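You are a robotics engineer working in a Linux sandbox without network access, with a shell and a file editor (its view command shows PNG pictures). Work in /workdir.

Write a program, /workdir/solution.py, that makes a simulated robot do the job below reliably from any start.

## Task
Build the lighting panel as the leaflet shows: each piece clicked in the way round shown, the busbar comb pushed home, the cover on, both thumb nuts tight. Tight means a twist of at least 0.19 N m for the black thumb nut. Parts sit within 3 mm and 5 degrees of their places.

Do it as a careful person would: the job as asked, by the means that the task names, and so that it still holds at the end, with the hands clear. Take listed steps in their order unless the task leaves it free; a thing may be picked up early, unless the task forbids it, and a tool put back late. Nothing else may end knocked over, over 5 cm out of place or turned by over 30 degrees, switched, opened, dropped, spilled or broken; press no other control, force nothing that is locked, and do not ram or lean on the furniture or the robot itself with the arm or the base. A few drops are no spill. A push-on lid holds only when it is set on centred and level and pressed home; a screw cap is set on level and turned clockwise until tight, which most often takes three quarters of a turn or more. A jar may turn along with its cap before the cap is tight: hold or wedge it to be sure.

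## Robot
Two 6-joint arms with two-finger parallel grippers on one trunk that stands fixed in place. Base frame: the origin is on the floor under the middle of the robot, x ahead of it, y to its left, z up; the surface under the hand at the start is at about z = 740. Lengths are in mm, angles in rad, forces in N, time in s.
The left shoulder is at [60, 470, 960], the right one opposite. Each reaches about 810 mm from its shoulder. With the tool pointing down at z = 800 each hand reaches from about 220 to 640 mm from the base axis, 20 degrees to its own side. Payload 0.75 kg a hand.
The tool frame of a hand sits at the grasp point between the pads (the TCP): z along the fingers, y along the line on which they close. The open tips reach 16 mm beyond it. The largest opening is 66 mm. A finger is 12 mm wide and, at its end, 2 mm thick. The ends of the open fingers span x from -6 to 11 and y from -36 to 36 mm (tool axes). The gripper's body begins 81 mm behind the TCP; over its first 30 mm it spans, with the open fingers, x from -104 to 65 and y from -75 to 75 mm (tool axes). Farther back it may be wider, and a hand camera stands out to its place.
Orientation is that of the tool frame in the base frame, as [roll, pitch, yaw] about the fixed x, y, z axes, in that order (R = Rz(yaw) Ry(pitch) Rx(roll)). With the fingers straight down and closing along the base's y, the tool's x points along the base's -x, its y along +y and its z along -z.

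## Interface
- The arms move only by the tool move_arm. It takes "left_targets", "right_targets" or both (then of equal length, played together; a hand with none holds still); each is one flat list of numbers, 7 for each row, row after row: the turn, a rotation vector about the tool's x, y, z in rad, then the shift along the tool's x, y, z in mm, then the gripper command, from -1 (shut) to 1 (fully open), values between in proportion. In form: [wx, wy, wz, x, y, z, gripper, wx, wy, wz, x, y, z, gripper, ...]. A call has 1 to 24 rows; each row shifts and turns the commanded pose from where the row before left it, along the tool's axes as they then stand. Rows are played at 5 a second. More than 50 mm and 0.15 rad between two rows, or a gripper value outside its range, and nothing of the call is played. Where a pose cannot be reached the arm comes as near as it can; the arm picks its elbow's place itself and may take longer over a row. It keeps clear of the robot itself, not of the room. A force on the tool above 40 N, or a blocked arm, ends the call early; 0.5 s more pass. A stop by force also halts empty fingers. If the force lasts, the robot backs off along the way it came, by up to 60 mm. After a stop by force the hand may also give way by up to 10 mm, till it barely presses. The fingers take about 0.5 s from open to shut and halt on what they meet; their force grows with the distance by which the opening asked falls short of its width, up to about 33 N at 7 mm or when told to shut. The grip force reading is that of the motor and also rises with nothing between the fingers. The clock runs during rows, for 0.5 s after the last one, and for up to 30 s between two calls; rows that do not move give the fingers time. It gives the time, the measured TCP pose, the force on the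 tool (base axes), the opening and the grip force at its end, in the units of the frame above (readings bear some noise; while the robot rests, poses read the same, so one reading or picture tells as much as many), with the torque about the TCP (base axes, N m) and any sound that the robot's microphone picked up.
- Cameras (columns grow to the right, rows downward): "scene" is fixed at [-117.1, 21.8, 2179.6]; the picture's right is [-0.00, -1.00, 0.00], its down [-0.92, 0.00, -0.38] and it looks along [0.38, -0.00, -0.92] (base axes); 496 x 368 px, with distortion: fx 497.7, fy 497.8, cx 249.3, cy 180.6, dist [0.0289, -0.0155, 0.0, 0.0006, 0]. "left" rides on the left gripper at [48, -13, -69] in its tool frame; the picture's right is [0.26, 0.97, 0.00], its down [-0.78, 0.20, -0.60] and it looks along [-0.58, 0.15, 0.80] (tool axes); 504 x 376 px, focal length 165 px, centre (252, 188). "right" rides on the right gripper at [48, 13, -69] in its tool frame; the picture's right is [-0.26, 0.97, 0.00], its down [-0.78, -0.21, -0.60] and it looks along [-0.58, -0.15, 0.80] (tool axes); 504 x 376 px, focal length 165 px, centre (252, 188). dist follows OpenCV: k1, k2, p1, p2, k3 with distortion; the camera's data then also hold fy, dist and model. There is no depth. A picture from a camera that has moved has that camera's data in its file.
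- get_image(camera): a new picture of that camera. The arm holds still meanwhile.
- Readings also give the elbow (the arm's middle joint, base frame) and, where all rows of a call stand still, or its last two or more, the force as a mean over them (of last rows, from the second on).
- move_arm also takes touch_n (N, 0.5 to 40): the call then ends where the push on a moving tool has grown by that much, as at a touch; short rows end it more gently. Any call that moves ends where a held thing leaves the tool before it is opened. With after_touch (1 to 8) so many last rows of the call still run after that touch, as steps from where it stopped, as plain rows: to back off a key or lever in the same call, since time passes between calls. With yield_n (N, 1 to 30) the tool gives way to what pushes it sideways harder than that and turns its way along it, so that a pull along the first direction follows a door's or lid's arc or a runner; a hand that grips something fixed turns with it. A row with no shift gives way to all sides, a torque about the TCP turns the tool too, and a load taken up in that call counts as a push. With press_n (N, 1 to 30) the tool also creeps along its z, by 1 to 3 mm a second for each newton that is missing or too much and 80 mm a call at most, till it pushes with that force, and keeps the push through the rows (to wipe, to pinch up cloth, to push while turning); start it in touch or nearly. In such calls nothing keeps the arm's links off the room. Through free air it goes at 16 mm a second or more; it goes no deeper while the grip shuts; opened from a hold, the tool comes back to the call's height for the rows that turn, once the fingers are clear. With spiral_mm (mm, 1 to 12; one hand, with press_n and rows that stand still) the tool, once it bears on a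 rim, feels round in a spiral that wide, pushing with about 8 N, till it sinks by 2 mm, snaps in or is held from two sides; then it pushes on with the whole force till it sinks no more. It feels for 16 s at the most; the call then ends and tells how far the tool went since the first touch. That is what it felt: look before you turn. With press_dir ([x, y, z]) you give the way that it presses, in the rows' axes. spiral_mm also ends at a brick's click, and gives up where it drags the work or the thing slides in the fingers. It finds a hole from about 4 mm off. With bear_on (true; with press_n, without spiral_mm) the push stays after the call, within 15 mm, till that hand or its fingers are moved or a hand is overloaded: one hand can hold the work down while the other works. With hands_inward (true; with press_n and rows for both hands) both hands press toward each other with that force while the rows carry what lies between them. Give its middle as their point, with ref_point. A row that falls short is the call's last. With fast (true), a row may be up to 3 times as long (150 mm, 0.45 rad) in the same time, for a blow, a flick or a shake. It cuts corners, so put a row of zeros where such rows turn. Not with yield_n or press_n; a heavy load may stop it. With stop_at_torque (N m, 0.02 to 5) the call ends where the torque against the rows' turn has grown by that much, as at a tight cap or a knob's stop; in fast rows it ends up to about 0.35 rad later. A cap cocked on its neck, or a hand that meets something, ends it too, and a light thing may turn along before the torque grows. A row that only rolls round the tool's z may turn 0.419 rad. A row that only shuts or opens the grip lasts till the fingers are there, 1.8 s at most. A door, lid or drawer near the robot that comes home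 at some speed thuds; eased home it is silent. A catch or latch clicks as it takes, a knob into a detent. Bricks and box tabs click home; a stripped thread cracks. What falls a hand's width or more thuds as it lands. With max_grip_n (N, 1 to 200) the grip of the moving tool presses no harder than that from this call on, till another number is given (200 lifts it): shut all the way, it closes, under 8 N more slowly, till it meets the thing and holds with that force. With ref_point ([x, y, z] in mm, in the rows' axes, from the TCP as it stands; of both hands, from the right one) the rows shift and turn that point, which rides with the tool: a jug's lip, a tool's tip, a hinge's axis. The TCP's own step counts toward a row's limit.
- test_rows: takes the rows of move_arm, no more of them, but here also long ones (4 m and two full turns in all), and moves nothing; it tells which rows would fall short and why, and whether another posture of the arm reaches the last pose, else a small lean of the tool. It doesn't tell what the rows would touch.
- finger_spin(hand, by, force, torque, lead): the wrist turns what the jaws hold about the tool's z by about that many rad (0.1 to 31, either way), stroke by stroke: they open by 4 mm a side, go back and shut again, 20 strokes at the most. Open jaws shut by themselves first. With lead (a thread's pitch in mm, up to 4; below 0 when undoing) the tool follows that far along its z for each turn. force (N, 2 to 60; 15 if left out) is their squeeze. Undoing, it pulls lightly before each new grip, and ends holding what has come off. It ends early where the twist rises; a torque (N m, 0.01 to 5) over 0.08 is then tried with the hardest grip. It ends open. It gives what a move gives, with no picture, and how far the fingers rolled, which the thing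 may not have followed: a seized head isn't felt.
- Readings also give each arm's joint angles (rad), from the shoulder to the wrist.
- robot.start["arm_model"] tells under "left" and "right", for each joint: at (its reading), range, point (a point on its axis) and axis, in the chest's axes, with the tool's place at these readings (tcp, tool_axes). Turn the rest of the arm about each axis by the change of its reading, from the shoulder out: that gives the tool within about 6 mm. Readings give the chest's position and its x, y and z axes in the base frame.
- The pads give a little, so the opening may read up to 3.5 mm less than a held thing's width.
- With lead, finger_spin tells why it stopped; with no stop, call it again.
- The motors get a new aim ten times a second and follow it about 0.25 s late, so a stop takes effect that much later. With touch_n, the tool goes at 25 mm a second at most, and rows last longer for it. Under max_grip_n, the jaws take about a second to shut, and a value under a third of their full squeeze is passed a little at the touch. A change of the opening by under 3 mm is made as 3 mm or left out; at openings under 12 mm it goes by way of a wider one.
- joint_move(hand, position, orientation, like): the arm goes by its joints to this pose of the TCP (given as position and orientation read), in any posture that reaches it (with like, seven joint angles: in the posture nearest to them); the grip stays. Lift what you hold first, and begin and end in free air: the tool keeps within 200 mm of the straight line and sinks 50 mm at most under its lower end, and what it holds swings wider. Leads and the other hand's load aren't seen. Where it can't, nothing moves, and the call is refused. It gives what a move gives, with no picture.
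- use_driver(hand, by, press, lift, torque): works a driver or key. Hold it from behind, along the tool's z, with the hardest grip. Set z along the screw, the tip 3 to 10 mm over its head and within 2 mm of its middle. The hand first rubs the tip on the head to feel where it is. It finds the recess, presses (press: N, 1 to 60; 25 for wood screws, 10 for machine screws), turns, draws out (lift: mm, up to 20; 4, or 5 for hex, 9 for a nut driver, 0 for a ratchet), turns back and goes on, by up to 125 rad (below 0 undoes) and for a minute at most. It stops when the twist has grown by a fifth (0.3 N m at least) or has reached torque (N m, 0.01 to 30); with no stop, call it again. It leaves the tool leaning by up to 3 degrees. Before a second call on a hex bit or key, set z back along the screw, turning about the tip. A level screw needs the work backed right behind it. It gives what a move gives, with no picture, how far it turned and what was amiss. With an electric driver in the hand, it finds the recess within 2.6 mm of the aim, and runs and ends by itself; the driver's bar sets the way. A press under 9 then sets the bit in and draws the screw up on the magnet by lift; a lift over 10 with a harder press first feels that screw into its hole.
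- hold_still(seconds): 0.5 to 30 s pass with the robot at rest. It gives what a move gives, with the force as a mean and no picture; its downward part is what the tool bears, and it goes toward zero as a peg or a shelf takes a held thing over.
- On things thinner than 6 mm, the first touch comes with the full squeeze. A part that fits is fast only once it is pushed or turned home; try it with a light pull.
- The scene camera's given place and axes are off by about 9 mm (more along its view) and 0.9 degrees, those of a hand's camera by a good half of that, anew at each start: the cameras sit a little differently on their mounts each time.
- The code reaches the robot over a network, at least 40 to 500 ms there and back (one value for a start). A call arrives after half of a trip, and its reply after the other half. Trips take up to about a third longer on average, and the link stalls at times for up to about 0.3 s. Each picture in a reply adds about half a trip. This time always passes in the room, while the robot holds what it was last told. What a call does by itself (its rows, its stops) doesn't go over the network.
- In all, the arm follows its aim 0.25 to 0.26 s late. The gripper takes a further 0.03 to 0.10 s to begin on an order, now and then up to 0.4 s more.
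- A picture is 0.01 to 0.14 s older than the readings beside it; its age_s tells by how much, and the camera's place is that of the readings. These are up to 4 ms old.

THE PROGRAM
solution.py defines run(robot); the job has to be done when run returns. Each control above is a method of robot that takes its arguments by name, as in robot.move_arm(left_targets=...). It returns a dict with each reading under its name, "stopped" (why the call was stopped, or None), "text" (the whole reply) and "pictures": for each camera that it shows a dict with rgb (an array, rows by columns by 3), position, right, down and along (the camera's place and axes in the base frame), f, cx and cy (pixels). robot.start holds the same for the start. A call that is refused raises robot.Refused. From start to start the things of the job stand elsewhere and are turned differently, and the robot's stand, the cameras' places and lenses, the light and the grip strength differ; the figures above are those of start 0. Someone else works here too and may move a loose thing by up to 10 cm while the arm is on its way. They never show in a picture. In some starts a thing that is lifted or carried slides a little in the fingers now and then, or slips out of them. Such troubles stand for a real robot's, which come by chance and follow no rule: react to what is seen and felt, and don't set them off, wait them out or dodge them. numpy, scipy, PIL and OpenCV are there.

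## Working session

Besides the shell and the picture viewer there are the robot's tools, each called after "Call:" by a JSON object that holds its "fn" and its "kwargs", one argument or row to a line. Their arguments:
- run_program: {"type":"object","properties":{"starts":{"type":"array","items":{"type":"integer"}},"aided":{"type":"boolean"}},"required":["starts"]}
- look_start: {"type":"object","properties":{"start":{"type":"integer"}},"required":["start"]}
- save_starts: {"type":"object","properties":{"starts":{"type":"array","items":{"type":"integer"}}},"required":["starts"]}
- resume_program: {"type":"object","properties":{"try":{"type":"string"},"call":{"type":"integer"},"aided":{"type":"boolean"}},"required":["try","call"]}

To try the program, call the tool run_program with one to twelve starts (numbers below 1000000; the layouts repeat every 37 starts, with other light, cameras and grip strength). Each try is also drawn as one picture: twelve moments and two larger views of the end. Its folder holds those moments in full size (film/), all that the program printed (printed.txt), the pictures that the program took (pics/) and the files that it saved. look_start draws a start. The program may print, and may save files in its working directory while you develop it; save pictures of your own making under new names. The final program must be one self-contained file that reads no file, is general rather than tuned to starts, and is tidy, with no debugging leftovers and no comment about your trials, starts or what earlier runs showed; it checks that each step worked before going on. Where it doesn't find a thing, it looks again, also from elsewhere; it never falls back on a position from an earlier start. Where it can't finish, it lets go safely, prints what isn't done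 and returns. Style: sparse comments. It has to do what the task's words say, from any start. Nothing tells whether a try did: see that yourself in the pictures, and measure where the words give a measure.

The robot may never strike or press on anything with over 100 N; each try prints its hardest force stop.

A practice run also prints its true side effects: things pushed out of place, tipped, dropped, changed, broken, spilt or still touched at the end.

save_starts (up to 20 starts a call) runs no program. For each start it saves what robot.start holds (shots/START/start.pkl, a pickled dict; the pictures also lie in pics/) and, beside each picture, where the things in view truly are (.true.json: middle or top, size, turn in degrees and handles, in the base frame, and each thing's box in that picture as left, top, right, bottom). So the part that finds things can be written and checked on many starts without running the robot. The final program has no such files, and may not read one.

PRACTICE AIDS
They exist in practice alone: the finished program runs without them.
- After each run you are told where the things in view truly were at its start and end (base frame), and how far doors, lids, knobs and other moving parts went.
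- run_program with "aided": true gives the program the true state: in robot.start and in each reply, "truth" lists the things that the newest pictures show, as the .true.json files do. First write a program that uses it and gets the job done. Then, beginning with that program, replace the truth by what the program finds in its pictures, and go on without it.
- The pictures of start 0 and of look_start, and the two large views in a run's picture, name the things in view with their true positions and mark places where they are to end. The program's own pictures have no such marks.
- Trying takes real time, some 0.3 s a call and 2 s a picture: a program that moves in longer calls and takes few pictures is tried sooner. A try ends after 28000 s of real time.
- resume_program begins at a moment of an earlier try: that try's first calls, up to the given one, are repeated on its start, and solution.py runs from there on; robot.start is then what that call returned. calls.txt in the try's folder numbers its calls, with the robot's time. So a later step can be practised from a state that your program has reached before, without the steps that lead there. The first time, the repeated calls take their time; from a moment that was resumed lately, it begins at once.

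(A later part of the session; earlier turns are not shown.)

```bash
cd /workdir; ls; wc -l src/*.py tools/*.py
```

```text
__pycache__
base0.pkl
body.pkl
build.sh
core.py
dev0.py
devlog.py
fing.pkl
gt.pkl
hues.pkl
layouts.pkl
params.pkl
params0.pkl
pics
runs
shots
solution.py
src
src_ctx7
start0
sv4.pkl
tools
v
    92 src/10_geom.py
   119 src/20_shape.py
   111 src/30_parts.py
   216 src/40_view.py
    96 src/45_hand.py
   284 src/50_arm.py
   103 src/60_sight.py
   261 src/65_find.py
   342 src/70_bench.py
   223 src/80_plan.py
   183 src/90_job.py
   315 src/92_fit.py
    20 tools/aims.py
    39 tools/base0.py
     9 tools/base2.py
     9 tools/bases.py
    18 tools/body.py
    16 tools/body2.py
    16 tools/body3.py
     8 tools/calls.py
    13 tools/comb2.py
    18 tools/crop.py
    11 tools/ctl.py
    16 tools/det1.py
    14 tools/det2.py
    32 tools/det3.py
    29 tools/dial.py
    15 tools/driver.py
     4 tools/ed.py
    10 tools/feat.py
    32 tools/fing0.py
    87 tools/fing1.py
    23 tools/fit2.py
    25 tools/fit3.py
    19 tools/fit4.py
    11 tools/fitbase.py
    28 tools/fitparts.py
    30 tools/gt.py
     5 tools/hue.py
    23 tools/lag.py
    18 tools/lag2.py
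    17 tools/lag3.py
    15 tools/lead.py
    12 tools/leaf.py
    11 tools/leaf2.py
    15 tools/leaf3.py
     9 tools/mklay.py
    11 tools/mont.py
    18 tools/nut1.py
    16 tools/plan1.py
    37 tools/plan2.py
    20 tools/plan3.py
    20 tools/plot.py
   103 tools/pm.py
     8 tools/pv.py
    10 tools/rel.py
    26 tools/resid.py
     7 tools/shots.py
    13 tools/st.py
    17 tools/stiff.py
    19 tools/stiff2.py
    15 tools/stop1.py
    36 tools/sv.py
    14 tools/sv1.py
    19 tools/sv2.py
    15 tools/sv3.py
    26 tools/sv4.py
    17 tools/sv5.py
    22 tools/sv6.py
    10 tools/t1.py
    13 tools/t2.py
     8 tools/up.py
     7 tools/views.py
    15 tools/z1.py
     7 tools/z2.py
    30 tools/z3.py
     9 tools/z4.py
    11 tools/z5.py
    15 tools/z6.py
    13 tools/z7.py
    16 tools/z8.py
  3665 total
```

```bash
cd /workdir; cat src/10_geom.py src/20_shape.py src/30_parts.py
```

```text
"""Builds the lighting panel: two bars, ten rail pieces, the comb, the cover and two thumb nuts."""
import collections
import contextlib
import copy
import itertools

import cv2
import numpy as np
from scipy.optimize import linear_sum_assignment
from scipy.spatial.transform import Rotation

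DEG = np.pi / 180
TABLE = 740.0
HANDS = ('left', 'right')
X, Y, Z = np.eye(3)


# ---------------------------------------------------------------- poses

def rot(v):
    a = float(np.sqrt(v[0] * v[0] + v[1] * v[1] + v[2] * v[2]))
    if a < 1e-12:
        return np.eye(3)
    k = np.array([[0, -v[2], v[1]], [v[2], 0, -v[0]], [-v[1], v[0], 0]]) / a
    return np.eye(3) + np.sin(a) * k + (1 - np.cos(a)) * k @ k


def rotvec(R):
    return Rotation.from_matrix(R[:3, :3]).as_rotvec()


def frame(R=None, p=(0, 0, 0)):
    M = np.eye(4)
    if R is not None:
        M[:3, :3] = R
    M[:3, 3] = p
    return M


def inv(M):
    return frame(M[:3, :3].T, -M[:3, :3].T @ M[:3, 3])


def apply(M, pts):
    return np.asarray(pts, float) @ M[:3, :3].T + M[:3, 3]


def spanned(M, pts):
    """Points that ride with each of a stack of poses."""
    return pts @ np.swapaxes(M[..., :3, :3], -1, -2) + M[..., None, :3, 3]


def shifted(M, d):
    return frame(M[:3, :3], M[:3, 3] + d)


def back(M, distance):
    return shifted(M, -distance * M[:3, 2])


def twisted(M, t, about):
    """M turned by t[3:] about a point and shifted by t[:3], both in the outer axes."""
    R = rot(t[3:])
    return frame(R @ M[:3, :3], about + R @ (M[:3, 3] - about) + t[:3])


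def gap(A, B, point=(0, 0, 0)):
    """The twist, about a point that rides with A, which takes A to B."""
    return np.r_[apply(B, point) - apply(A, point), rotvec(B[:3, :3] @ A[:3, :3].T)]


def carry(src, dst):
    """Matrix that restates a twist about src as a twist about dst."""
    r = np.asarray(dst) - src
    A = np.eye(6)
    A[:3, 3:] = [[0, r[2], -r[1]], [-r[2], 0, r[0]], [r[1], -r[0], 0]]
    return A


def norm(v):
    return float(np.linalg.norm(v))


def unit(v):
    return np.asarray(v, float) / max(norm(v), 1e-9)


def spread(mm, deg):
    """Covariance of a twist from its deviations in mm and degrees."""
    return np.diag(np.r_[np.ones(3) * mm, np.ones(3) * deg * DEG] ** 2)


# ---------------------------------------------------------------- shapes

CORNERS = np.array(list(itertools.product((0, 1), repeat=3)))
BOX_EDGES = np.array([(a, b) for a in range(8) for b in range(a) if bin(a ^ b).count('1') == 1])
RING = np.c_[np.cos(np.arange(17) * np.pi / 8), np.sin(np.arange(17) * np.pi / 8), np.zeros(17)]


class Shape:
    """Boxes (x0, x1, y0, y1, z0, z1, colour) and upright cylinders (x, y, radius, z0, z1, colour)."""

    def __init__(self, boxes, cylinders=()):
        self.boxes, self.cylinders = list(boxes), list(cylinders)
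        rows = self.boxes + [(x - r, x + r, y - r, y + r, a, b, c) for x, y, r, a, b, c in cylinders]
        span = np.sort(np.array([r[:6] for r in rows], float).reshape(-1, 3, 2), axis=2)
        self.lo, self.hi = span[..., 0], span[..., 1]
        self.colour = np.array([r[6] for r in rows], float)
        self.round = np.arange(len(rows)) >= len(boxes)
        self.bounds = np.array([self.lo.min(0), self.hi.max(0)])
        self.centre, self.corners = self.bounds.mean(0), self.bounds[0] + CORNERS * (self.bounds[1] - self.bounds[0])
        self.radius = norm(self.bounds[1] - self.centre)
        lines = []
        for lo, hi, is_round in zip(self.lo, self.hi, self.round):
            flat = hi[2] - lo[2] < 0.5
            if is_round:
                for z in (hi[2],) if flat else (lo[2], hi[2]):
                    ring = RING * (hi[0] - lo[0]) * 0.506 + np.r_[(lo + hi)[:2] / 2, z]
                    lines += list(zip(ring[:-1], ring[1:]))
            else:
                lines += [e for e in (lo + CORNERS * (hi - lo))[BOX_EDGES] if not flat or e[:, 2].min() == hi[2]]
        self.lines = np.array(lines)

    def plus(self, other, at):
        """This shape with another one added at a place."""
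        x, y, z = at
        return Shape(self.boxes + [(*np.add(b[:6], (x, x, y, y, z, z)), b[6]) for b in other.boxes],
                     self.cylinders + [(*np.add(c[:5], (x, y, 0, z, z)), c[5]) for c in other.cylinders])

    def segments(self, eye):
        """Its edges, with the outlines that the cylinders show to this eye."""
        lines = [self.lines]
        for lo, hi in zip(self.lo[self.round], self.hi[self.round]):
            mid, r = (lo + hi)[:2] / 2, (hi[0] - lo[0]) / 2
            d = eye[:2] - mid
            turn = np.arccos(min(1.0, r / max(norm(d), 1e-6)))
            for a in np.arctan2(d[1], d[0]) + np.array([turn, -turn]):
                p = mid + r * np.array([np.cos(a), np.sin(a)])
                lines.append([[np.r_[p, lo[2]], np.r_[p, hi[2]]]])
        return np.concatenate(lines)

    def hit(self, eye, rays):
        """Depth, colour and normal where the rays first meet it."""
        rays = np.where(np.abs(rays) < 1e-7, 1e-7, rays).astype(np.float32)
        near, far = [], []
        for k in range(3):
            a = np.outer(1 / rays[:, k], (self.lo[:, k] - eye[k]).astype(np.float32))
            b = np.outer(1 / rays[:, k], (self.hi[:, k] - eye[k]).astype(np.float32))
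            near.append(np.minimum(a, b))
            far.append(np.maximum(a, b))
        if self.round.any():
            c = (self.lo + self.hi)[self.round, :2] / 2 - eye[:2]
            r = (self.hi - self.lo)[self.round, 0] / 2
            a = (rays[:, :2] ** 2).sum(1)[:, None]
            b = rays[:, :2] @ c.T
            disc = b * b - a * ((c * c).sum(1) - r * r)
            root = np.sqrt(np.maximum(disc, 0))
            near[0][:, self.round] = near[1][:, self.round] = np.where(disc > 0, (b - root) / a, np.inf)
            far[0][:, self.round] = far[1][:, self.round] = (b + root) / a
        t = np.maximum(np.maximum(near[0], near[1]), near[2])
        t[(t > np.minimum(np.minimum(far[0], far[1]), far[2])) | (t < 0)] = np.inf
        i, k = np.arange(len(rays)), t.argmin(1)
        axis = np.argmax([n[i, k] for n in near], axis=0)
        return t[i, k], self.colour[k], -np.eye(3)[axis] * np.sign(rays)

    def distance(self, pts):
        """Distance from the points to it; negative inside."""
        d = np.abs(pts[:, None] - (self.lo + self.hi) / 2) - (self.hi - self.lo) / 2
        if self.round.any():
            r = (self.hi - self.lo)[self.round, 0] / 2
            d[:, self.round, 0] = np.hypot(d[:, self.round, 0] + r, d[:, self.round, 1] + r) - r
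            d[:, self.round, 1] = -1e3
        return (np.sqrt((np.maximum(d, 0) ** 2).sum(2)) + np.minimum(d.max(2), 0)).min(1)


def skin(shape, pitch):
    """Points over a shape's surface."""
    pts = []
    for lo, hi, is_round in zip(shape.lo, shape.hi, shape.round):
        u = np.array(list(itertools.product(*[np.linspace(0, 1, 2 + int(d / pitch) + is_round) for d in hi - lo])))
        u = u[((u == 0) | (u == 1)).any(1)] - 0.5
        if is_round:
            u[:, :2] /= np.maximum(2 * np.linalg.norm(u[:, :2], axis=1), 1)[:, None]
        if hi[2] - lo[2] > 0.5:
            pts.append(lo + (u + 0.5) * (hi - lo))
    return np.concatenate(pts)


WOOD = np.array([200.0, 168, 122])


def cast(things, eye, rays):
    """Depth, expected colour and index of what the rays meet among (shape, pose) pairs; -1 is the bench."""
    depth = np.where(rays[:, 2] < -1e-6, (TABLE - eye[2]) / np.minimum(rays[:, 2], -1e-6), 1e6)
    colour = np.tile(WOOD, (len(rays), 1))
    owner = np.full(len(rays), -1)
    length = np.linalg.norm(rays, axis=1)
    for k, (shape, pose) in enumerate(things):
        c = apply(pose, shape.centre) - eye
        near = np.flatnonzero(c @ c - np.maximum(rays @ c / length, 0) ** 2 < shape.radius ** 2)
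        if not len(near):
            continue
        t, col, normal = shape.hit((eye - pose[:3, 3]) @ pose[:3, :3], rays[near] @ pose[:3, :3])
        up = (normal @ pose[2, :3])[:, None]
        col = col * (np.array([0.6, 0.568, 0.53]) + np.where(up > 0, up * [0.4, 0.432, 0.47], up * 0.2))
        first = t < depth[near]
        near = near[first]
        depth[near], colour[near], owner[near] = t[first], col[first], k
    return depth, colour, owner


# ---------------------------------------------------------------- the kit
# Frame of each part as it is fitted: x along the rail, y away from the robot, z up from its foot.

WHITE, SLATE, STEEL, BLACK, GREY = (232, 219, 192), (104, 100, 93), (220, 209, 190), (62, 59, 53), (122, 118, 109)
RED, YELLOW, GREEN, BLUE = (197, 60, 48), (239, 182, 45), (68, 146, 72), (66, 100, 172)
BRASS, CREAM, COPPER = (185, 140, 50), (222, 196, 146), (185, 100, 48)
BOTH = (-1, 1)
HALF_TURN = frame(rot(Z * np.pi))


def walls(x0, x1, y0, y1, t, z0, z1, colour):
    return [(x0, x1, y0, y0 + t, z0, z1, colour), (x0, x1, y1 - t, y1, z0, z1, colour),
            (x0, x0 + t, y0 + t, y1 - t, z0, z1, colour), (x1 - t, x1, y0 + t, y1 - t, z0, z1, colour)]


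def base_shape():
    shelf = (125, 120, 113)
    boxes = [(-141, 141, -96, 96, 0, 3, SLATE), *walls(-143, 143, -98, 98, 3, 0, 22, SLATE),
             *walls(-107.4, -8.6, 57.3, 82.7, 4.3, 3, 7.7, BLUE), *walls(8.6, 107.4, 57.3, 82.7, 4.3, 3, 7.7, GREEN),
             (-108.2, 108.2, 42.5, 56, 3, 3.2, WHITE), (-60.2, 60.2, -81.2, -42.9, 3, 14, shelf),
             (-108.2, 120.3, -12.5, 12.5, 3, 4, STEEL), (-116.7, -108.2, -25.6, 25.6, 3, 39, SLATE)]
    for s in BOTH:
        boxes += [(s * 54.3, s * 60.2, -69.3, -43, 14, 19, shelf), (-108.2, 120.3, s * 12.5, s * 17.5, 9.5, 10.5, STEEL),
                  (-108.2, 120.3, s * 12.5, s * 13.5, 3, 9.5, STEEL)]
    rounds = [c for s in BOTH for c in ((s * 128.6, 0, 7.2, 3, 51, SLATE), (s * 128.6, 0, 2.4, 51, 68.5, STEEL))]
    return Shape(boxes, rounds + [(s * 123.8, t * 78.9, 2.5, 4, 4.4, (170, 170, 170)) for s in BOTH for t in BOTH])


def saddle(w, y, z, colour):
    """A body with a slot for the rail."""
    return [(-w, w, -y, y, 5.4, z, colour)] + [(-w, w, s * 17.9, s * y, 0, 5.4, colour) for s in BOTH]


def module(w, lever=None, colour=None, boxes=(), rounds=(), y=41):
    boxes = saddle(w, y, 44, WHITE) + [(-w, w, -22.5, 22.5, 44, 68, WHITE), *boxes]
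    if lever:
        boxes += [(*lever, -17.6, -7.6, 68, 76.6, colour), (0.5 - w, w - 0.5, 13.6, 21, 68, 68.2, colour),
                  (lever[0] - 0.5, lever[1] + 0.5, -16, 0.5, 68, 68.2, BLACK)]
    if y > 40:
        rounds = [(x, s * 32, 3.8, 44, 44.2, (85, 80, 72)) for x in ((-9, 9) if w > 10 else (0,)) for s in BOTH] + list(rounds)
    return Shape(boxes, rounds)


def cover_shape():
    boxes = walls(-143, 143, -98, 98, 3, 0, 29, WHITE) + [(-49, 49, -63.6, -48.4, 32, 51.6, GREY)]
    for s in BOTH:
        boxes += [(-143, 143, s * 23.3, s * 98, 29, 32, WHITE), (s * 108.6, s * 143, -23.3, 23.3, 29, 32, WHITE)]
    return Shape(boxes, [(s * 128.6, 0, 3.6, 32, 32.1, (50, 40, 30)) for s in BOTH])


BASE = base_shape()
FLAT, ON_SIDE, ON_END = [np.eye(3)], [rot(Y * s * np.pi / 2) for s in BOTH], [rot(X * s * np.pi / 2) for s in BOTH]


class Kind:
    """A sort of part. Each of its faces is (middle, closing axis, half sizes of the face pair's box, penalty)."""

    def __init__(self, name, shape, faces, rests, turns=1, rise=20, lean=50, clarity=0.48):
        self.name, self.shape, self.faces, self.rests, self.clarity = name, shape, faces, rests, clarity
        self.rise, self.lean = rise, lean * DEG
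        self.skin = skin(shape, max(12, shape.radius / 7))
        self.flesh = np.vstack([self.skin, *(shape.lo + (shape.hi - shape.lo) * (0.25 + 0.5 * corner) for corner in CORNERS)])
        self.turns = [frame(rot(Z * 2 * np.pi * k / turns)) for k in range(turns)]

    def resting(self, R, xy, level=TABLE):
        low = ((self.shape.lo[:, None] + CORNERS * (self.shape.hi - self.shape.lo)[:, None]) @ R[2]).min()
        return frame(R, np.r_[xy[:2] - (R @ self.shape.centre)[:2], level - low])


def rail_kind(name, w, y=41, turns=1, **looks):
    faces = [((0, 0, 56), 1, (w, 22.5, 12), 0.0), ((0, 0, 30), 0, (w, y, 28), 0.5)]
    faces += [((0, s * (y + 22.5) / 2, 22), 2, (w, (y - 22.5) / 2, 22), 1.5) for s in BOTH]
    return Kind(name, module(w, y=y, **looks), faces, FLAT + ON_SIDE, turns, clarity=0.38 if w < 10 and y > 40 else 0.48)


def breaker(name, colour):
    return rail_kind(name, 8.9, lever=(-6.4, 6.4), colour=colour)


def bar(name, colour):
    shape = Shape([(-45, 45, -8, 8, 0, 18, colour), (-42, 42, -4, 4, 18, 26, BRASS)],
                  [(x, 0, 3, 26, 26.2, (85, 80, 72)) for x in range(-35, 36, 10)])
    faces = [((x, 0, 11.5), 1, (20, 8, 6.8), abs(x) / 40) for x in (-22, 0, 22)]
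    faces += [((x, 0, 13), 2, (15, 8, 13), 0.2) for x in (-24, 24)]
    return Kind(name, shape, faces, FLAT + ON_END, 2, clarity=0.4)


MAIN = rail_kind('red main switch', 17.9, lever=(-15.6, 15.6), colour=RED)
TRIP = rail_kind('black earth leakage trip', 17.9, lever=(-15.5, 1.6), colour=BLACK, rounds=[(10, -11.4, 3.5, 68, 71, YELLOW)])
TIMER = rail_kind('grey time switch', 17.9, boxes=[(-17.4, 17.4, 13.6, 21, 68, 68.2, (165, 160, 150))],
                  rounds=[(0, -9, 11.5, 68, 72.5, (150, 142, 128)), (0, -9, 9.3, 72.5, 72.8, WHITE)])
BLANK = rail_kind('white blanking piece', 8.9, y=32, turns=2)
GREEN_BREAKER, YELLOW_BREAKER = breaker('green breaker', GREEN), breaker('yellow breaker', YELLOW)
BLUE_BREAKER = breaker('blue breaker', BLUE)
NEUTRAL, EARTH = bar('blue neutral bar', BLUE), bar('green earth bar', GREEN)
STOP = Kind('black end stop', Shape(saddle(4.8, 25.7, 35.7, BLACK)),
            [((0, 0, 25.7), 1, (5, 25.7, 10), 0.0), ((0, 0, 22), 0, (4.8, 26, 14), 0.5), ((0, 0, 20.5), 2, (5, 12, 15.1), 1.0)],
            FLAT + ON_SIDE, 2)
COMB = Kind('busbar comb', Shape([(-53.5, 53.5, -13, 0.6, 0, 16.5, CREAM)]
                                 + [(x - 2.4, x + 2.4, 0.6, 12.2, 8, 10.8, COPPER) for x in range(-45, 46, 18)]),
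            [((x, -6.2, 12.5), 1, (9, 6.8, 4), abs(x) / 30) for x in (-36, 0, 36)], FLAT, clarity=0.38)
COVER = Kind('white panel cover', cover_shape(), [((0, -56, 42), 1, (20, 8, 10), 0.0)], FLAT, rise=50)
NUT = Kind('black thumb nut', Shape([], [(0, 0, 12.3, 6.4, 17, BLACK), (0, 0, 7.3, 0, 6.4, BLACK), (0, 0, 3, 17, 17.1, (9, 9, 8))]),
           [((0, 0, 10), 1, (12, 12.8, 7), 0.0)], FLAT, 24, lean=11, clarity=0.45)

RAIL = [(MAIN, -90), (TRIP, -54), (GREEN_BREAKER, -27), (GREEN_BREAKER, -9), (YELLOW_BREAKER, 9), (BLUE_BREAKER, 27),
        (BLUE_BREAKER, 45), (TIMER, 72), (BLANK, 99), (STOP, 113)]
STEPS = [(NEUTRAL, (-58, 70, 3)), (EARTH, (58, 70, 3)), *[(kind, (x, 0, 5.1)) for kind, x in RAIL],
         (COMB, (0, -41.6, 14)), (COVER, (0, 0, 22)), (NUT, (-128.6, 0, 54)), (NUT, (128.6, 0, 54))]
```

```bash
cd /workdir; cat src/40_view.py src/45_hand.py
```

```text
# ---------------------------------------------------------------- pictures

TINT = np.array([[1 / 3, 1 / 3, 1 / 3], [0.6, 0, -0.6], [-0.45, 0.9, -0.45]], np.float32)
HUE = np.array([[1 / 3, 1 / 3, 1 / 3], [1, 0, -1], [-0.6, 1, -0.4]], np.float32)


def hues(rgb):
    """Brightness, warmth and greenness on a log scale."""
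    return np.log(np.maximum(rgb, 0) + 12) @ HUE.T


class View:
    """A picture without distortion, the pose of its camera and the pixels that the robot hides."""

    def __init__(self, picture, pose, hand=None, angles=None):
        self.pose, self.hand, self.angles, self.f = pose, hand, angles, float(picture['f'])
        self.centre = np.array([picture['cx'] - 0.5, picture['cy'] - 0.5])
        rgb = np.asarray(picture['rgb'])
        if picture.get('dist') is not None:
            K = np.array([[self.f, 0, self.centre[0]], [0, picture.get('fy', self.f), self.centre[1]], [0, 0, 1]])
            K2 = K.copy()
            K2[1, 1] = self.f
            maps = cv2.initUndistortRectifyMap(K, np.array(picture['dist'], float), None, K2, rgb.shape[1::-1], cv2.CV_32FC1)
            rgb = cv2.remap(rgb, *maps, cv2.INTER_CUBIC, borderMode=cv2.BORDER_REPLICATE)
        self.raw = rgb.astype(np.float32)
        self.size = np.array(rgb.shape[1::-1])
        self.hidden = np.zeros(rgb.shape[:2], np.uint8)
        self.balance(np.ones(3))

    def balance(self, gain):
        self.rgb = self.raw * np.float32(gain)
        self.tint = cv2.GaussianBlur(self.rgb @ TINT.T, (0, 0), 0.6)
        self.hue = hues(cv2.GaussianBlur(self.rgb, (0, 0), 0.5))
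        bright, warm = self.hue[..., 0] - 5.12, self.hue[..., 1]
        wood = np.float32((warm > 0.3) & (warm < 0.6) & (bright > -0.7))
        light, share = (cv2.blur(cv2.blur(v, (75, 75)), (75, 75)) for v in (bright * wood, wood))
        self.hue[..., 0] -= light / (share + 0.08)

    def project(self, pts):
        q = (pts - self.pose[:3, 3]) @ self.pose[:3, :3]
        return q[..., :2] / np.maximum(q[..., 2:], 1.0) * self.f + self.centre, q[..., 2]

    def grain(self, pts):
        """Roughly the size of a pixel at these points, counted coarser for a slanting view."""
        d = pts - self.pose[:3, 3]
        depth = d @ self.pose[:3, 2]
        return np.where(depth > 0, depth / self.f * np.sqrt(np.linalg.norm(d, axis=-1) / np.maximum(-d[..., 2], 20)), np.inf)

    def rays(self, px):
        return np.c_[(px - self.centre) / self.f, np.ones(len(px))] @ self.pose[:3, :3].T

    def on_plane(self, px, z):
        r = self.rays(np.atleast_2d(px))
        return self.pose[:3, 3] + r * ((z - self.pose[2, 3]) / np.minimum(r[:, 2:], -1e-3))

    def free(self, px, margin=2):
        x, y, (w, h) = px[..., 0], px[..., 1], self.size - 1 - margin
        inside = (x >= margin) & (x < w) & (y >= margin) & (y < h)
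        return inside & (self.hidden[(y * inside + 0.5).astype(int), (x * inside + 0.5).astype(int)] == 0)

    def sample(self, px, image=None):
        px = np.asarray(px, np.float32)
        flat = px.reshape(-1, 2)
        grid = np.resize(flat, (-(-len(flat) // 512) or 1, 512, 2))
        out = cv2.remap(self.rgb if image is None else image, grid, None, cv2.INTER_LINEAR, borderMode=cv2.BORDER_REPLICATE)
        return out.reshape(-1, *out.shape[2:])[:len(flat)].reshape(*px.shape[:-1], *out.shape[2:])


class Edges:
    """Points along the edges that one thing should show in a view, with the step in colour across each."""

    def __init__(self, view, shape, pose, others=(), step=2.5):
        eye, R = view.pose[:3, 3], view.pose[:3, :3]
        lines = apply(pose, shape.segments(apply(inv(pose), eye)))
        a, b = (lines[:, 0] - eye) @ R, (lines[:, 1] - eye) @ R
        lo, hi = np.zeros(len(a)), np.ones(len(a))
        w, h = view.size / 2 / view.f + 0.02
        for plane in ([1, 0, w], [-1, 0, w], [0, 1, h], [0, -1, h]):
            da, db = a @ plane, b @ plane
            cut = da / np.where(da == db, 1e-9, da - db)
            lo = np.where(da < 0, np.where(db < 0, 2, np.maximum(lo, cut)), lo)
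            hi = np.where(db < 0, np.minimum(hi, cut), hi)
        k = np.flatnonzero(hi > lo)
        za, zb = (np.maximum(a[k, 2] + s[k] * (b - a)[k, 2], 1) for s in (lo, hi))
        pa, pb = ((a[k] + s[k, None] * (b - a)[k])[:, :2] / z[:, None] * view.f for s, z in ((lo, za), (hi, zb)))
        length = np.linalg.norm(pb - pa, axis=1)
        count = np.where(length > 0.5, np.maximum(np.rint(length / step), 1), 0).astype(int)
        j = np.repeat(np.arange(len(k)), count)
        s = (np.arange(len(j)) - np.repeat(np.cumsum(count) - count, count) + 0.5) / count[j]
        px = pa[j] + s[:, None] * (pb - pa)[j] + view.centre
        keep = view.free(px)
        j, s, px = j[keep], s[keep], px[keep]
        line = k[j]
        along = lo[line] + (hi - lo)[line] * s * za[j] / (s * za[j] + (1 - s) * zb[j])
        pts = lines[line, 0] + along[:, None] * (lines[line, 1] - lines[line, 0])
        normal = (pb - pa)[j] @ [[0, 1], [-1, 0]] / length[j, None]
        z = (pts - eye) @ R[:, 2]
        things = [(shape, pose), *others]
        seen = np.flatnonzero(cast(things, eye, view.rays(px))[0] > z - 0.4)
        sides = cast(things, eye, view.rays(np.r_[px[seen] + 1.1 * normal[seen], px[seen] - 1.1 * normal[seen]]))
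        plus, minus = sides[1].reshape(2, -1, 3)
        jump = (plus - minus) @ TINT.T
        strong = np.linalg.norm(jump, axis=1) > 14
        i = seen[strong]
        self.view, self.pts, self.px, self.normal = view, pts[i], px[i], normal[i]
        self.even = 1 / np.sqrt(1 + np.bincount(line[i], minlength=1)[line[i]] / 8)
        self.contrast = np.linalg.norm(jump[strong], axis=1)
        self.jump = jump[strong] / self.contrast[:, None]
        self.weight = np.minimum(length[j] / count[j] / 2.5, step / 2.5)[i] * np.minimum(self.contrast / 45, 1)
        self.weight *= np.where(self.pts[:, 2] < TABLE + 1.0, 0.5, 1)
        self.centre = apply(pose, shape.centre)
        m = np.c_[self.normal * view.f, -((self.px - view.centre) * self.normal).sum(1)] / z[i, None] @ R.T
        self.J = np.c_[m, np.cross(self.pts - self.centre, m)]

    def rate(self, d):
        """From slopes of the tint across the edges: their size the expected way, and their likeness (0 to 1)."""
        g = np.einsum('n...c,nc->n...', d, self.jump)
        side = np.sqrt(np.maximum((d * d).sum(-1) - g * g, 0))
        s = np.maximum(g - 0.5 * side - 1.5, 0)
        return g, s / (s + (3 + 0.1 * self.contrast).reshape(-1, *[1] * (g.ndim - 1)))

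    def scan(self, reach):
        """Finds the likely edges within reach (pixels) of each point."""
        offsets = np.arange(-reach - 2, reach + 3.0)
        px = self.px[:, None] + offsets[:, None] * self.normal[:, None]
        t = self.view.sample(px, self.view.tint)
        g, like = self.rate(t[:, 2:] - t[:, :-2])
        mid = g[:, 1:-1]
        peak = (mid >= g[:, :-2]) & (mid > g[:, 2:]) & self.view.free(px[:, 2:-2], 1)
        self.like = like[:, 1:-1] * peak
        best = np.argsort(-self.like, axis=1)[:, :4]
        sub = 0.5 * (g[:, :-2] - g[:, 2:]) / np.minimum(g[:, :-2] - 2 * mid + g[:, 2:], -1e-6)
        self.found = np.take_along_axis(offsets[2:-2] + np.clip(sub, -0.5, 0.5), best, 1)
        self.sure = np.take_along_axis(self.like, best, 1)

    def match(self, twist, scale):
        """Residual and weight of the best candidate of each point after this twist."""
        r = self.found - (self.J @ twist)[:, None]
        w = self.sure * np.exp(-0.5 * (r / scale) ** 2)
        i, k = np.arange(len(r)), w.argmax(1)
        return r[i, k], w[i, k] * self.weight

    def settle(self, twist, prior, bias, scales):
        """Robust least squares from a first twist; prior is an information matrix about -bias."""
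        for scale in scales:
            r, w = self.match(twist, scale)
            w = w * self.even
            H = self.J.T @ (self.J * (w / (2 * scale * scale))[:, None])
            twist = twist + np.linalg.solve(H + prior, self.J.T @ (w * r) / (2 * scale * scale) - prior @ (twist + bias))
        return twist, H


class Fit:
    """The pose that best lays a shape's edges on a picture, from a guess with covariance cov about its centre."""

    def __init__(self, view, shape, pose, cov, others=()):
        cov = cov + spread(0.02, 0.02)
        prior, root = np.linalg.inv(cov), np.linalg.cholesky(cov)
        self.pose, self.twist, self.info, self.share, self.support = pose, np.zeros(6), np.zeros((6, 6)), 0.0, 0.0
        rng = np.random.default_rng(0)
        for stage in range(4):
            e = self.edges = Edges(view, shape, self.pose, others)
            if e.weight.sum() < 3:
                self.share = self.support = 0.0
                return
            sigma = float(np.percentile(np.linalg.norm(e.J @ root, axis=1), 80)) * (1, 0.35, 0, 0)[stage]
            reach = int(np.clip(3 * sigma + 2, 3, 30))
            e.scan(reach)
            starts = [np.zeros(6)]
            if sigma > 1:
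                tries = rng.normal(size=(3000, 6)) @ root.T * (1.15, 0.4)[stage]
                blur = cv2.GaussianBlur(e.like.astype(np.float32), (2 * reach + 1, 1), max(0.8, sigma / 4), borderType=0)
                i = np.arange(0, len(e.J), 1 + len(e.J) // 400)
                at = np.clip(np.rint(e.J[i] @ tries.T).astype(int) + reach, 0, 2 * reach)
                starts += list(tries[np.argsort(-((e.weight * e.even)[i] @ blur[i[:, None], at]))[:12]])
            scales = np.r_[np.geomspace(max(1.2, sigma / 3), 0.8, 5), 0.7, 0.7]
            results = []
            for t in starts:
                t, H = e.settle(t, prior, self.twist, scales)
                results.append((e.match(t, 0.9)[1] @ e.even - 0.2 * (t + self.twist) @ prior @ (t + self.twist), t, H))
            _, t, self.info = max(results, key=lambda r: r[0])
            self.pose = twisted(self.pose, t, e.centre)
            self.twist = gap(pose, self.pose, shape.centre)
            self.support = float(e.match(t, 0.9)[1].sum())
            self.share = self.support / e.weight.sum()
            if sigma <= 1 and np.abs(e.J @ t).max() < 0.8 or self.share < 0.1:
                break
        self.strain = float(self.twist @ prior @ self.twist)


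def sweep(view, shape, poses, radius, others=(), keep=3):
    """Slides each pose over the bench within radius; gives the best (score, pose) pairs."""
    results = []
    slopes = None
    for pose in poses:
        e = Edges(view, shape, pose, others, step=3.0)
        if e.weight.sum() < 3:
            continue
        i = np.arange(0, len(e.px), 1 + len(e.px) // 120)
        move = [view.project(e.pts[i] + d)[0] - e.px[i] for d in (X, Y)]
        scale = float(np.sqrt(np.median((move[0] ** 2 + move[1] ** 2).sum(1)) / 2))
        if slopes is None:
            blur = float(np.clip(0.035 * shape.radius * scale, 0.6, 2.5))
            smooth = cv2.GaussianBlur(view.tint, (0, 0), blur)
            slopes = [cv2.Sobel(smooth, -1, a, 1 - a, ksize=1) * (0.6 + 0.5 * blur) * (view.hidden == 0)[..., None] for a in (1, 0)]
        pitch = max(1.4 * blur / scale, radius / 12)
        grid = np.mgrid[-radius:radius + 1e-6:pitch, -radius:radius + 1e-6:pitch].reshape(2, -1).T
        grid = grid[np.linalg.norm(grid, axis=1) <= radius * 1.1]
        px = e.px[i, None] + move[0][:, None] * grid[:, :1] + move[1][:, None] * grid[:, 1:]
        d = sum(view.sample(px, slopes[a]) * e.normal[i, a, None, None] for a in (0, 1))
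        e.jump, e.contrast = e.jump[i], e.contrast[i]
        score = e.weight[i] @ (e.rate(d)[1] * view.free(px)) / (e.weight[i].sum() + 2)
        results.append((float(score.max()), shifted(pose, np.r_[grid[score.argmax()], 0])))
    return sorted(results, key=lambda r: -r[0])[:keep]


# ---------------------------------------------------------------- the hand and its camera
# Finger points are in tool axes, with y counted outward from the jaw.

BLADE = np.array([(8.6, 2.4, 15.4), (7, 0, 15.4), (-0.9, 0, 15.4), (-0.9, 2.4, 15.4), (-26, 7, -54), (21, 31, -52),
                  (-24, 31, -52), (17, 6, -57)])
HEEL = np.array([(x, y, z) for x, z in ((19, -39), (25, -47), (25, -58), (22, -75), (-22, -75), (-22, -60)) for y in (7, 30)])
OUTLINE = np.array([[(15.9, 17.42, -20), (8.57, 2.37, 15.36)], [(-0.85, -0.07, 15.3), (-22.93, 6.08, -45)],
                    [(7.02, 0, 15.36), (-0.85, -0.07, 15.3)]])


def on_finger(pts, width, side):
    return (pts + Y * width / 2) * [1, side, 1]


def finger_points():
    z = np.array([15.4, 12, 8, 4, 0, -5, -10, -16, -23, -30, -38, -46, -55, -65, -75])
    x0, x1, y0, y1 = (np.interp(-z, [-15.4, 20, 45, 60, 81], v) for v in
                      ([-1.5, -14.5, -23, -26, -22], [8.6, 16, 23, 25, 22], [0, 3.5, 6, 7, 7], [2.6, 17.4, 28, 31, 30]))
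    return np.concatenate([np.c_[x0 + a * (x1 - x0), y0 + b * (y1 - y0), z] for a in (0, 0.5, 1) for b in (0, 1)])


FINGER = finger_points()
PALM = Shape([(-25, 20, -75, 75, -100, -81, BLACK), (-104, -58, -23, 23, -136, -97, BLACK), (-60, -15, -23, 23, -145, -100, BLACK),
              (18, 66, -26, 26, -98, -72, BLACK), (-32, 32, -32, 32, -220, -115, BLACK)])
PALM_POINTS = skin(PALM, 16)
TIP = np.array([3.0, 0, 15.4])
BERTH = np.r_[np.tile(np.interp(-FINGER[:, 2], [-15.4, 10, 60], [0, 1.5, 4]), 2), np.full(len(PALM_POINTS), 7.0)]


def hand_points(width):
    return np.vstack([on_finger(FINGER, width, -1), on_finger(FINGER, width, 1), PALM_POINTS])


def hide_fingers(view, mount, width):
    for side, hull in itertools.product(BOTH, (BLADE, HEEL)):
        q = apply(inv(mount), on_finger(hull, width, side))
        px = q[:, :2] / np.maximum(q[:, 2:], 2) * view.f + view.centre
        cv2.fillConvexPoly(view.hidden, cv2.convexHull(np.rint(px).astype(np.int32)), 1)
    view.hidden = cv2.dilate(view.hidden, np.ones((5, 5), np.uint8))


def find_mount(shots, nominal):
    """The camera's pose in the tool frame, from the fingers' outlines in (picture, opening) pairs."""
    views = [(View(picture, nominal), width) for picture, width in shots]
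    for view, _ in views:
        view.grey = cv2.GaussianBlur(view.raw.mean(2), (0, 0), 0.6)

    def drawn(view, width, side, x):
        view.pose = twisted(nominal, x, nominal[:3, 3])
        a, b = np.swapaxes(view.project(on_finger(OUTLINE, width, side))[0], 0, 1)
        way = (b - a) / np.linalg.norm(b - a, axis=1)[:, None]
        normal = way @ [[0, 1], [-1, 0]]
        inside = view.project(on_finger(np.array([3.0, 8, -15]), width, side))[0]
        return a, b, normal * -np.sign(((inside - a) * normal).sum(1))[:, None]

    def measure(x, reach):
        found, offsets = [], np.arange(-reach - 3, reach + 2.1, 0.5)
        for (view, width), side in itertools.product(views, BOTH):
            for k, (a, b, normal) in enumerate(zip(*drawn(view, width, side, x))):
                length = norm(b - a)
                s = np.arange(max(3, length - 90) if k == 0 else 3, length - 2.5, 1.5 if k == 2 else 5)
                if len(s) and (k == 0 or width / 2 - side * view.pose[1, 3] > 9):
                    px = a + s[:, None] * (b - a) / length
                    grey = view.sample(px[:, None] + offsets[:, None] * normal, view.grey)
                    slope = (grey[:, 6:] - grey[:, 2:-4]) * (grey[:, :-6] < 75)
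                    i, j = np.arange(len(s)), np.clip(slope.argmax(1), 1, slope.shape[1] - 2)
                    bend = np.minimum(slope[i, j - 1] - 2 * slope[i, j] + slope[i, j + 1], -1e-3)
                    at = offsets[j + 4] + np.clip(0.25 * (slope[i, j - 1] - slope[i, j + 1]) / bend, -0.5, 0.5)
                    found.append((view, width, side, k, (px + at[:, None] * normal)[(slope[i, j] > 25) & view.free(px, 3)]))
        return found

    def misses(x, found):
        lines = [drawn(view, width, side, x) for view, width, side, _, _ in found]
        return np.concatenate([(px - a[k]) @ normal[k] for (*_, k, px), (a, _, normal) in zip(found, lines)])

    x, prior = np.zeros(6), np.linalg.inv(spread(4, 0.35))
    for reach, scale in ((30, 14), (22, 9), (12, 5), (8, 3), (5, 2), (3, 1), (3, 0.7)):
        found = measure(x, reach)
        for _ in range(4):
            r = misses(x, found)
            J = np.array([(misses(x + d * 1e-4, found) - r) * 1e4 for d in np.eye(6)]).T
            w = 4 / (1 + (r / scale) ** 2) ** 2
            x = x - np.linalg.solve(J.T @ (J * w[:, None]) + prior, J.T @ (w * r) + prior @ x)
    return twisted(nominal, x, nominal[:3, 3]), int((np.abs(misses(x, found)) < 0.8).sum())


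def camera_pose(picture):
    R = np.array([picture['right'], picture['down'], picture['along']], float).T
    return frame(Rotation.from_matrix(R).as_matrix(), picture['position'])


def usual_mount(side):
    R = np.array([[0.2562 * side, 0.9666, 0], [-0.7757, 0.2056 * side, -0.5966], [-0.5767, 0.1529 * side, 0.8025]]).T
    return frame(Rotation.from_matrix(R).as_matrix(), (47.7, -12.65 * side, -69.3))
```

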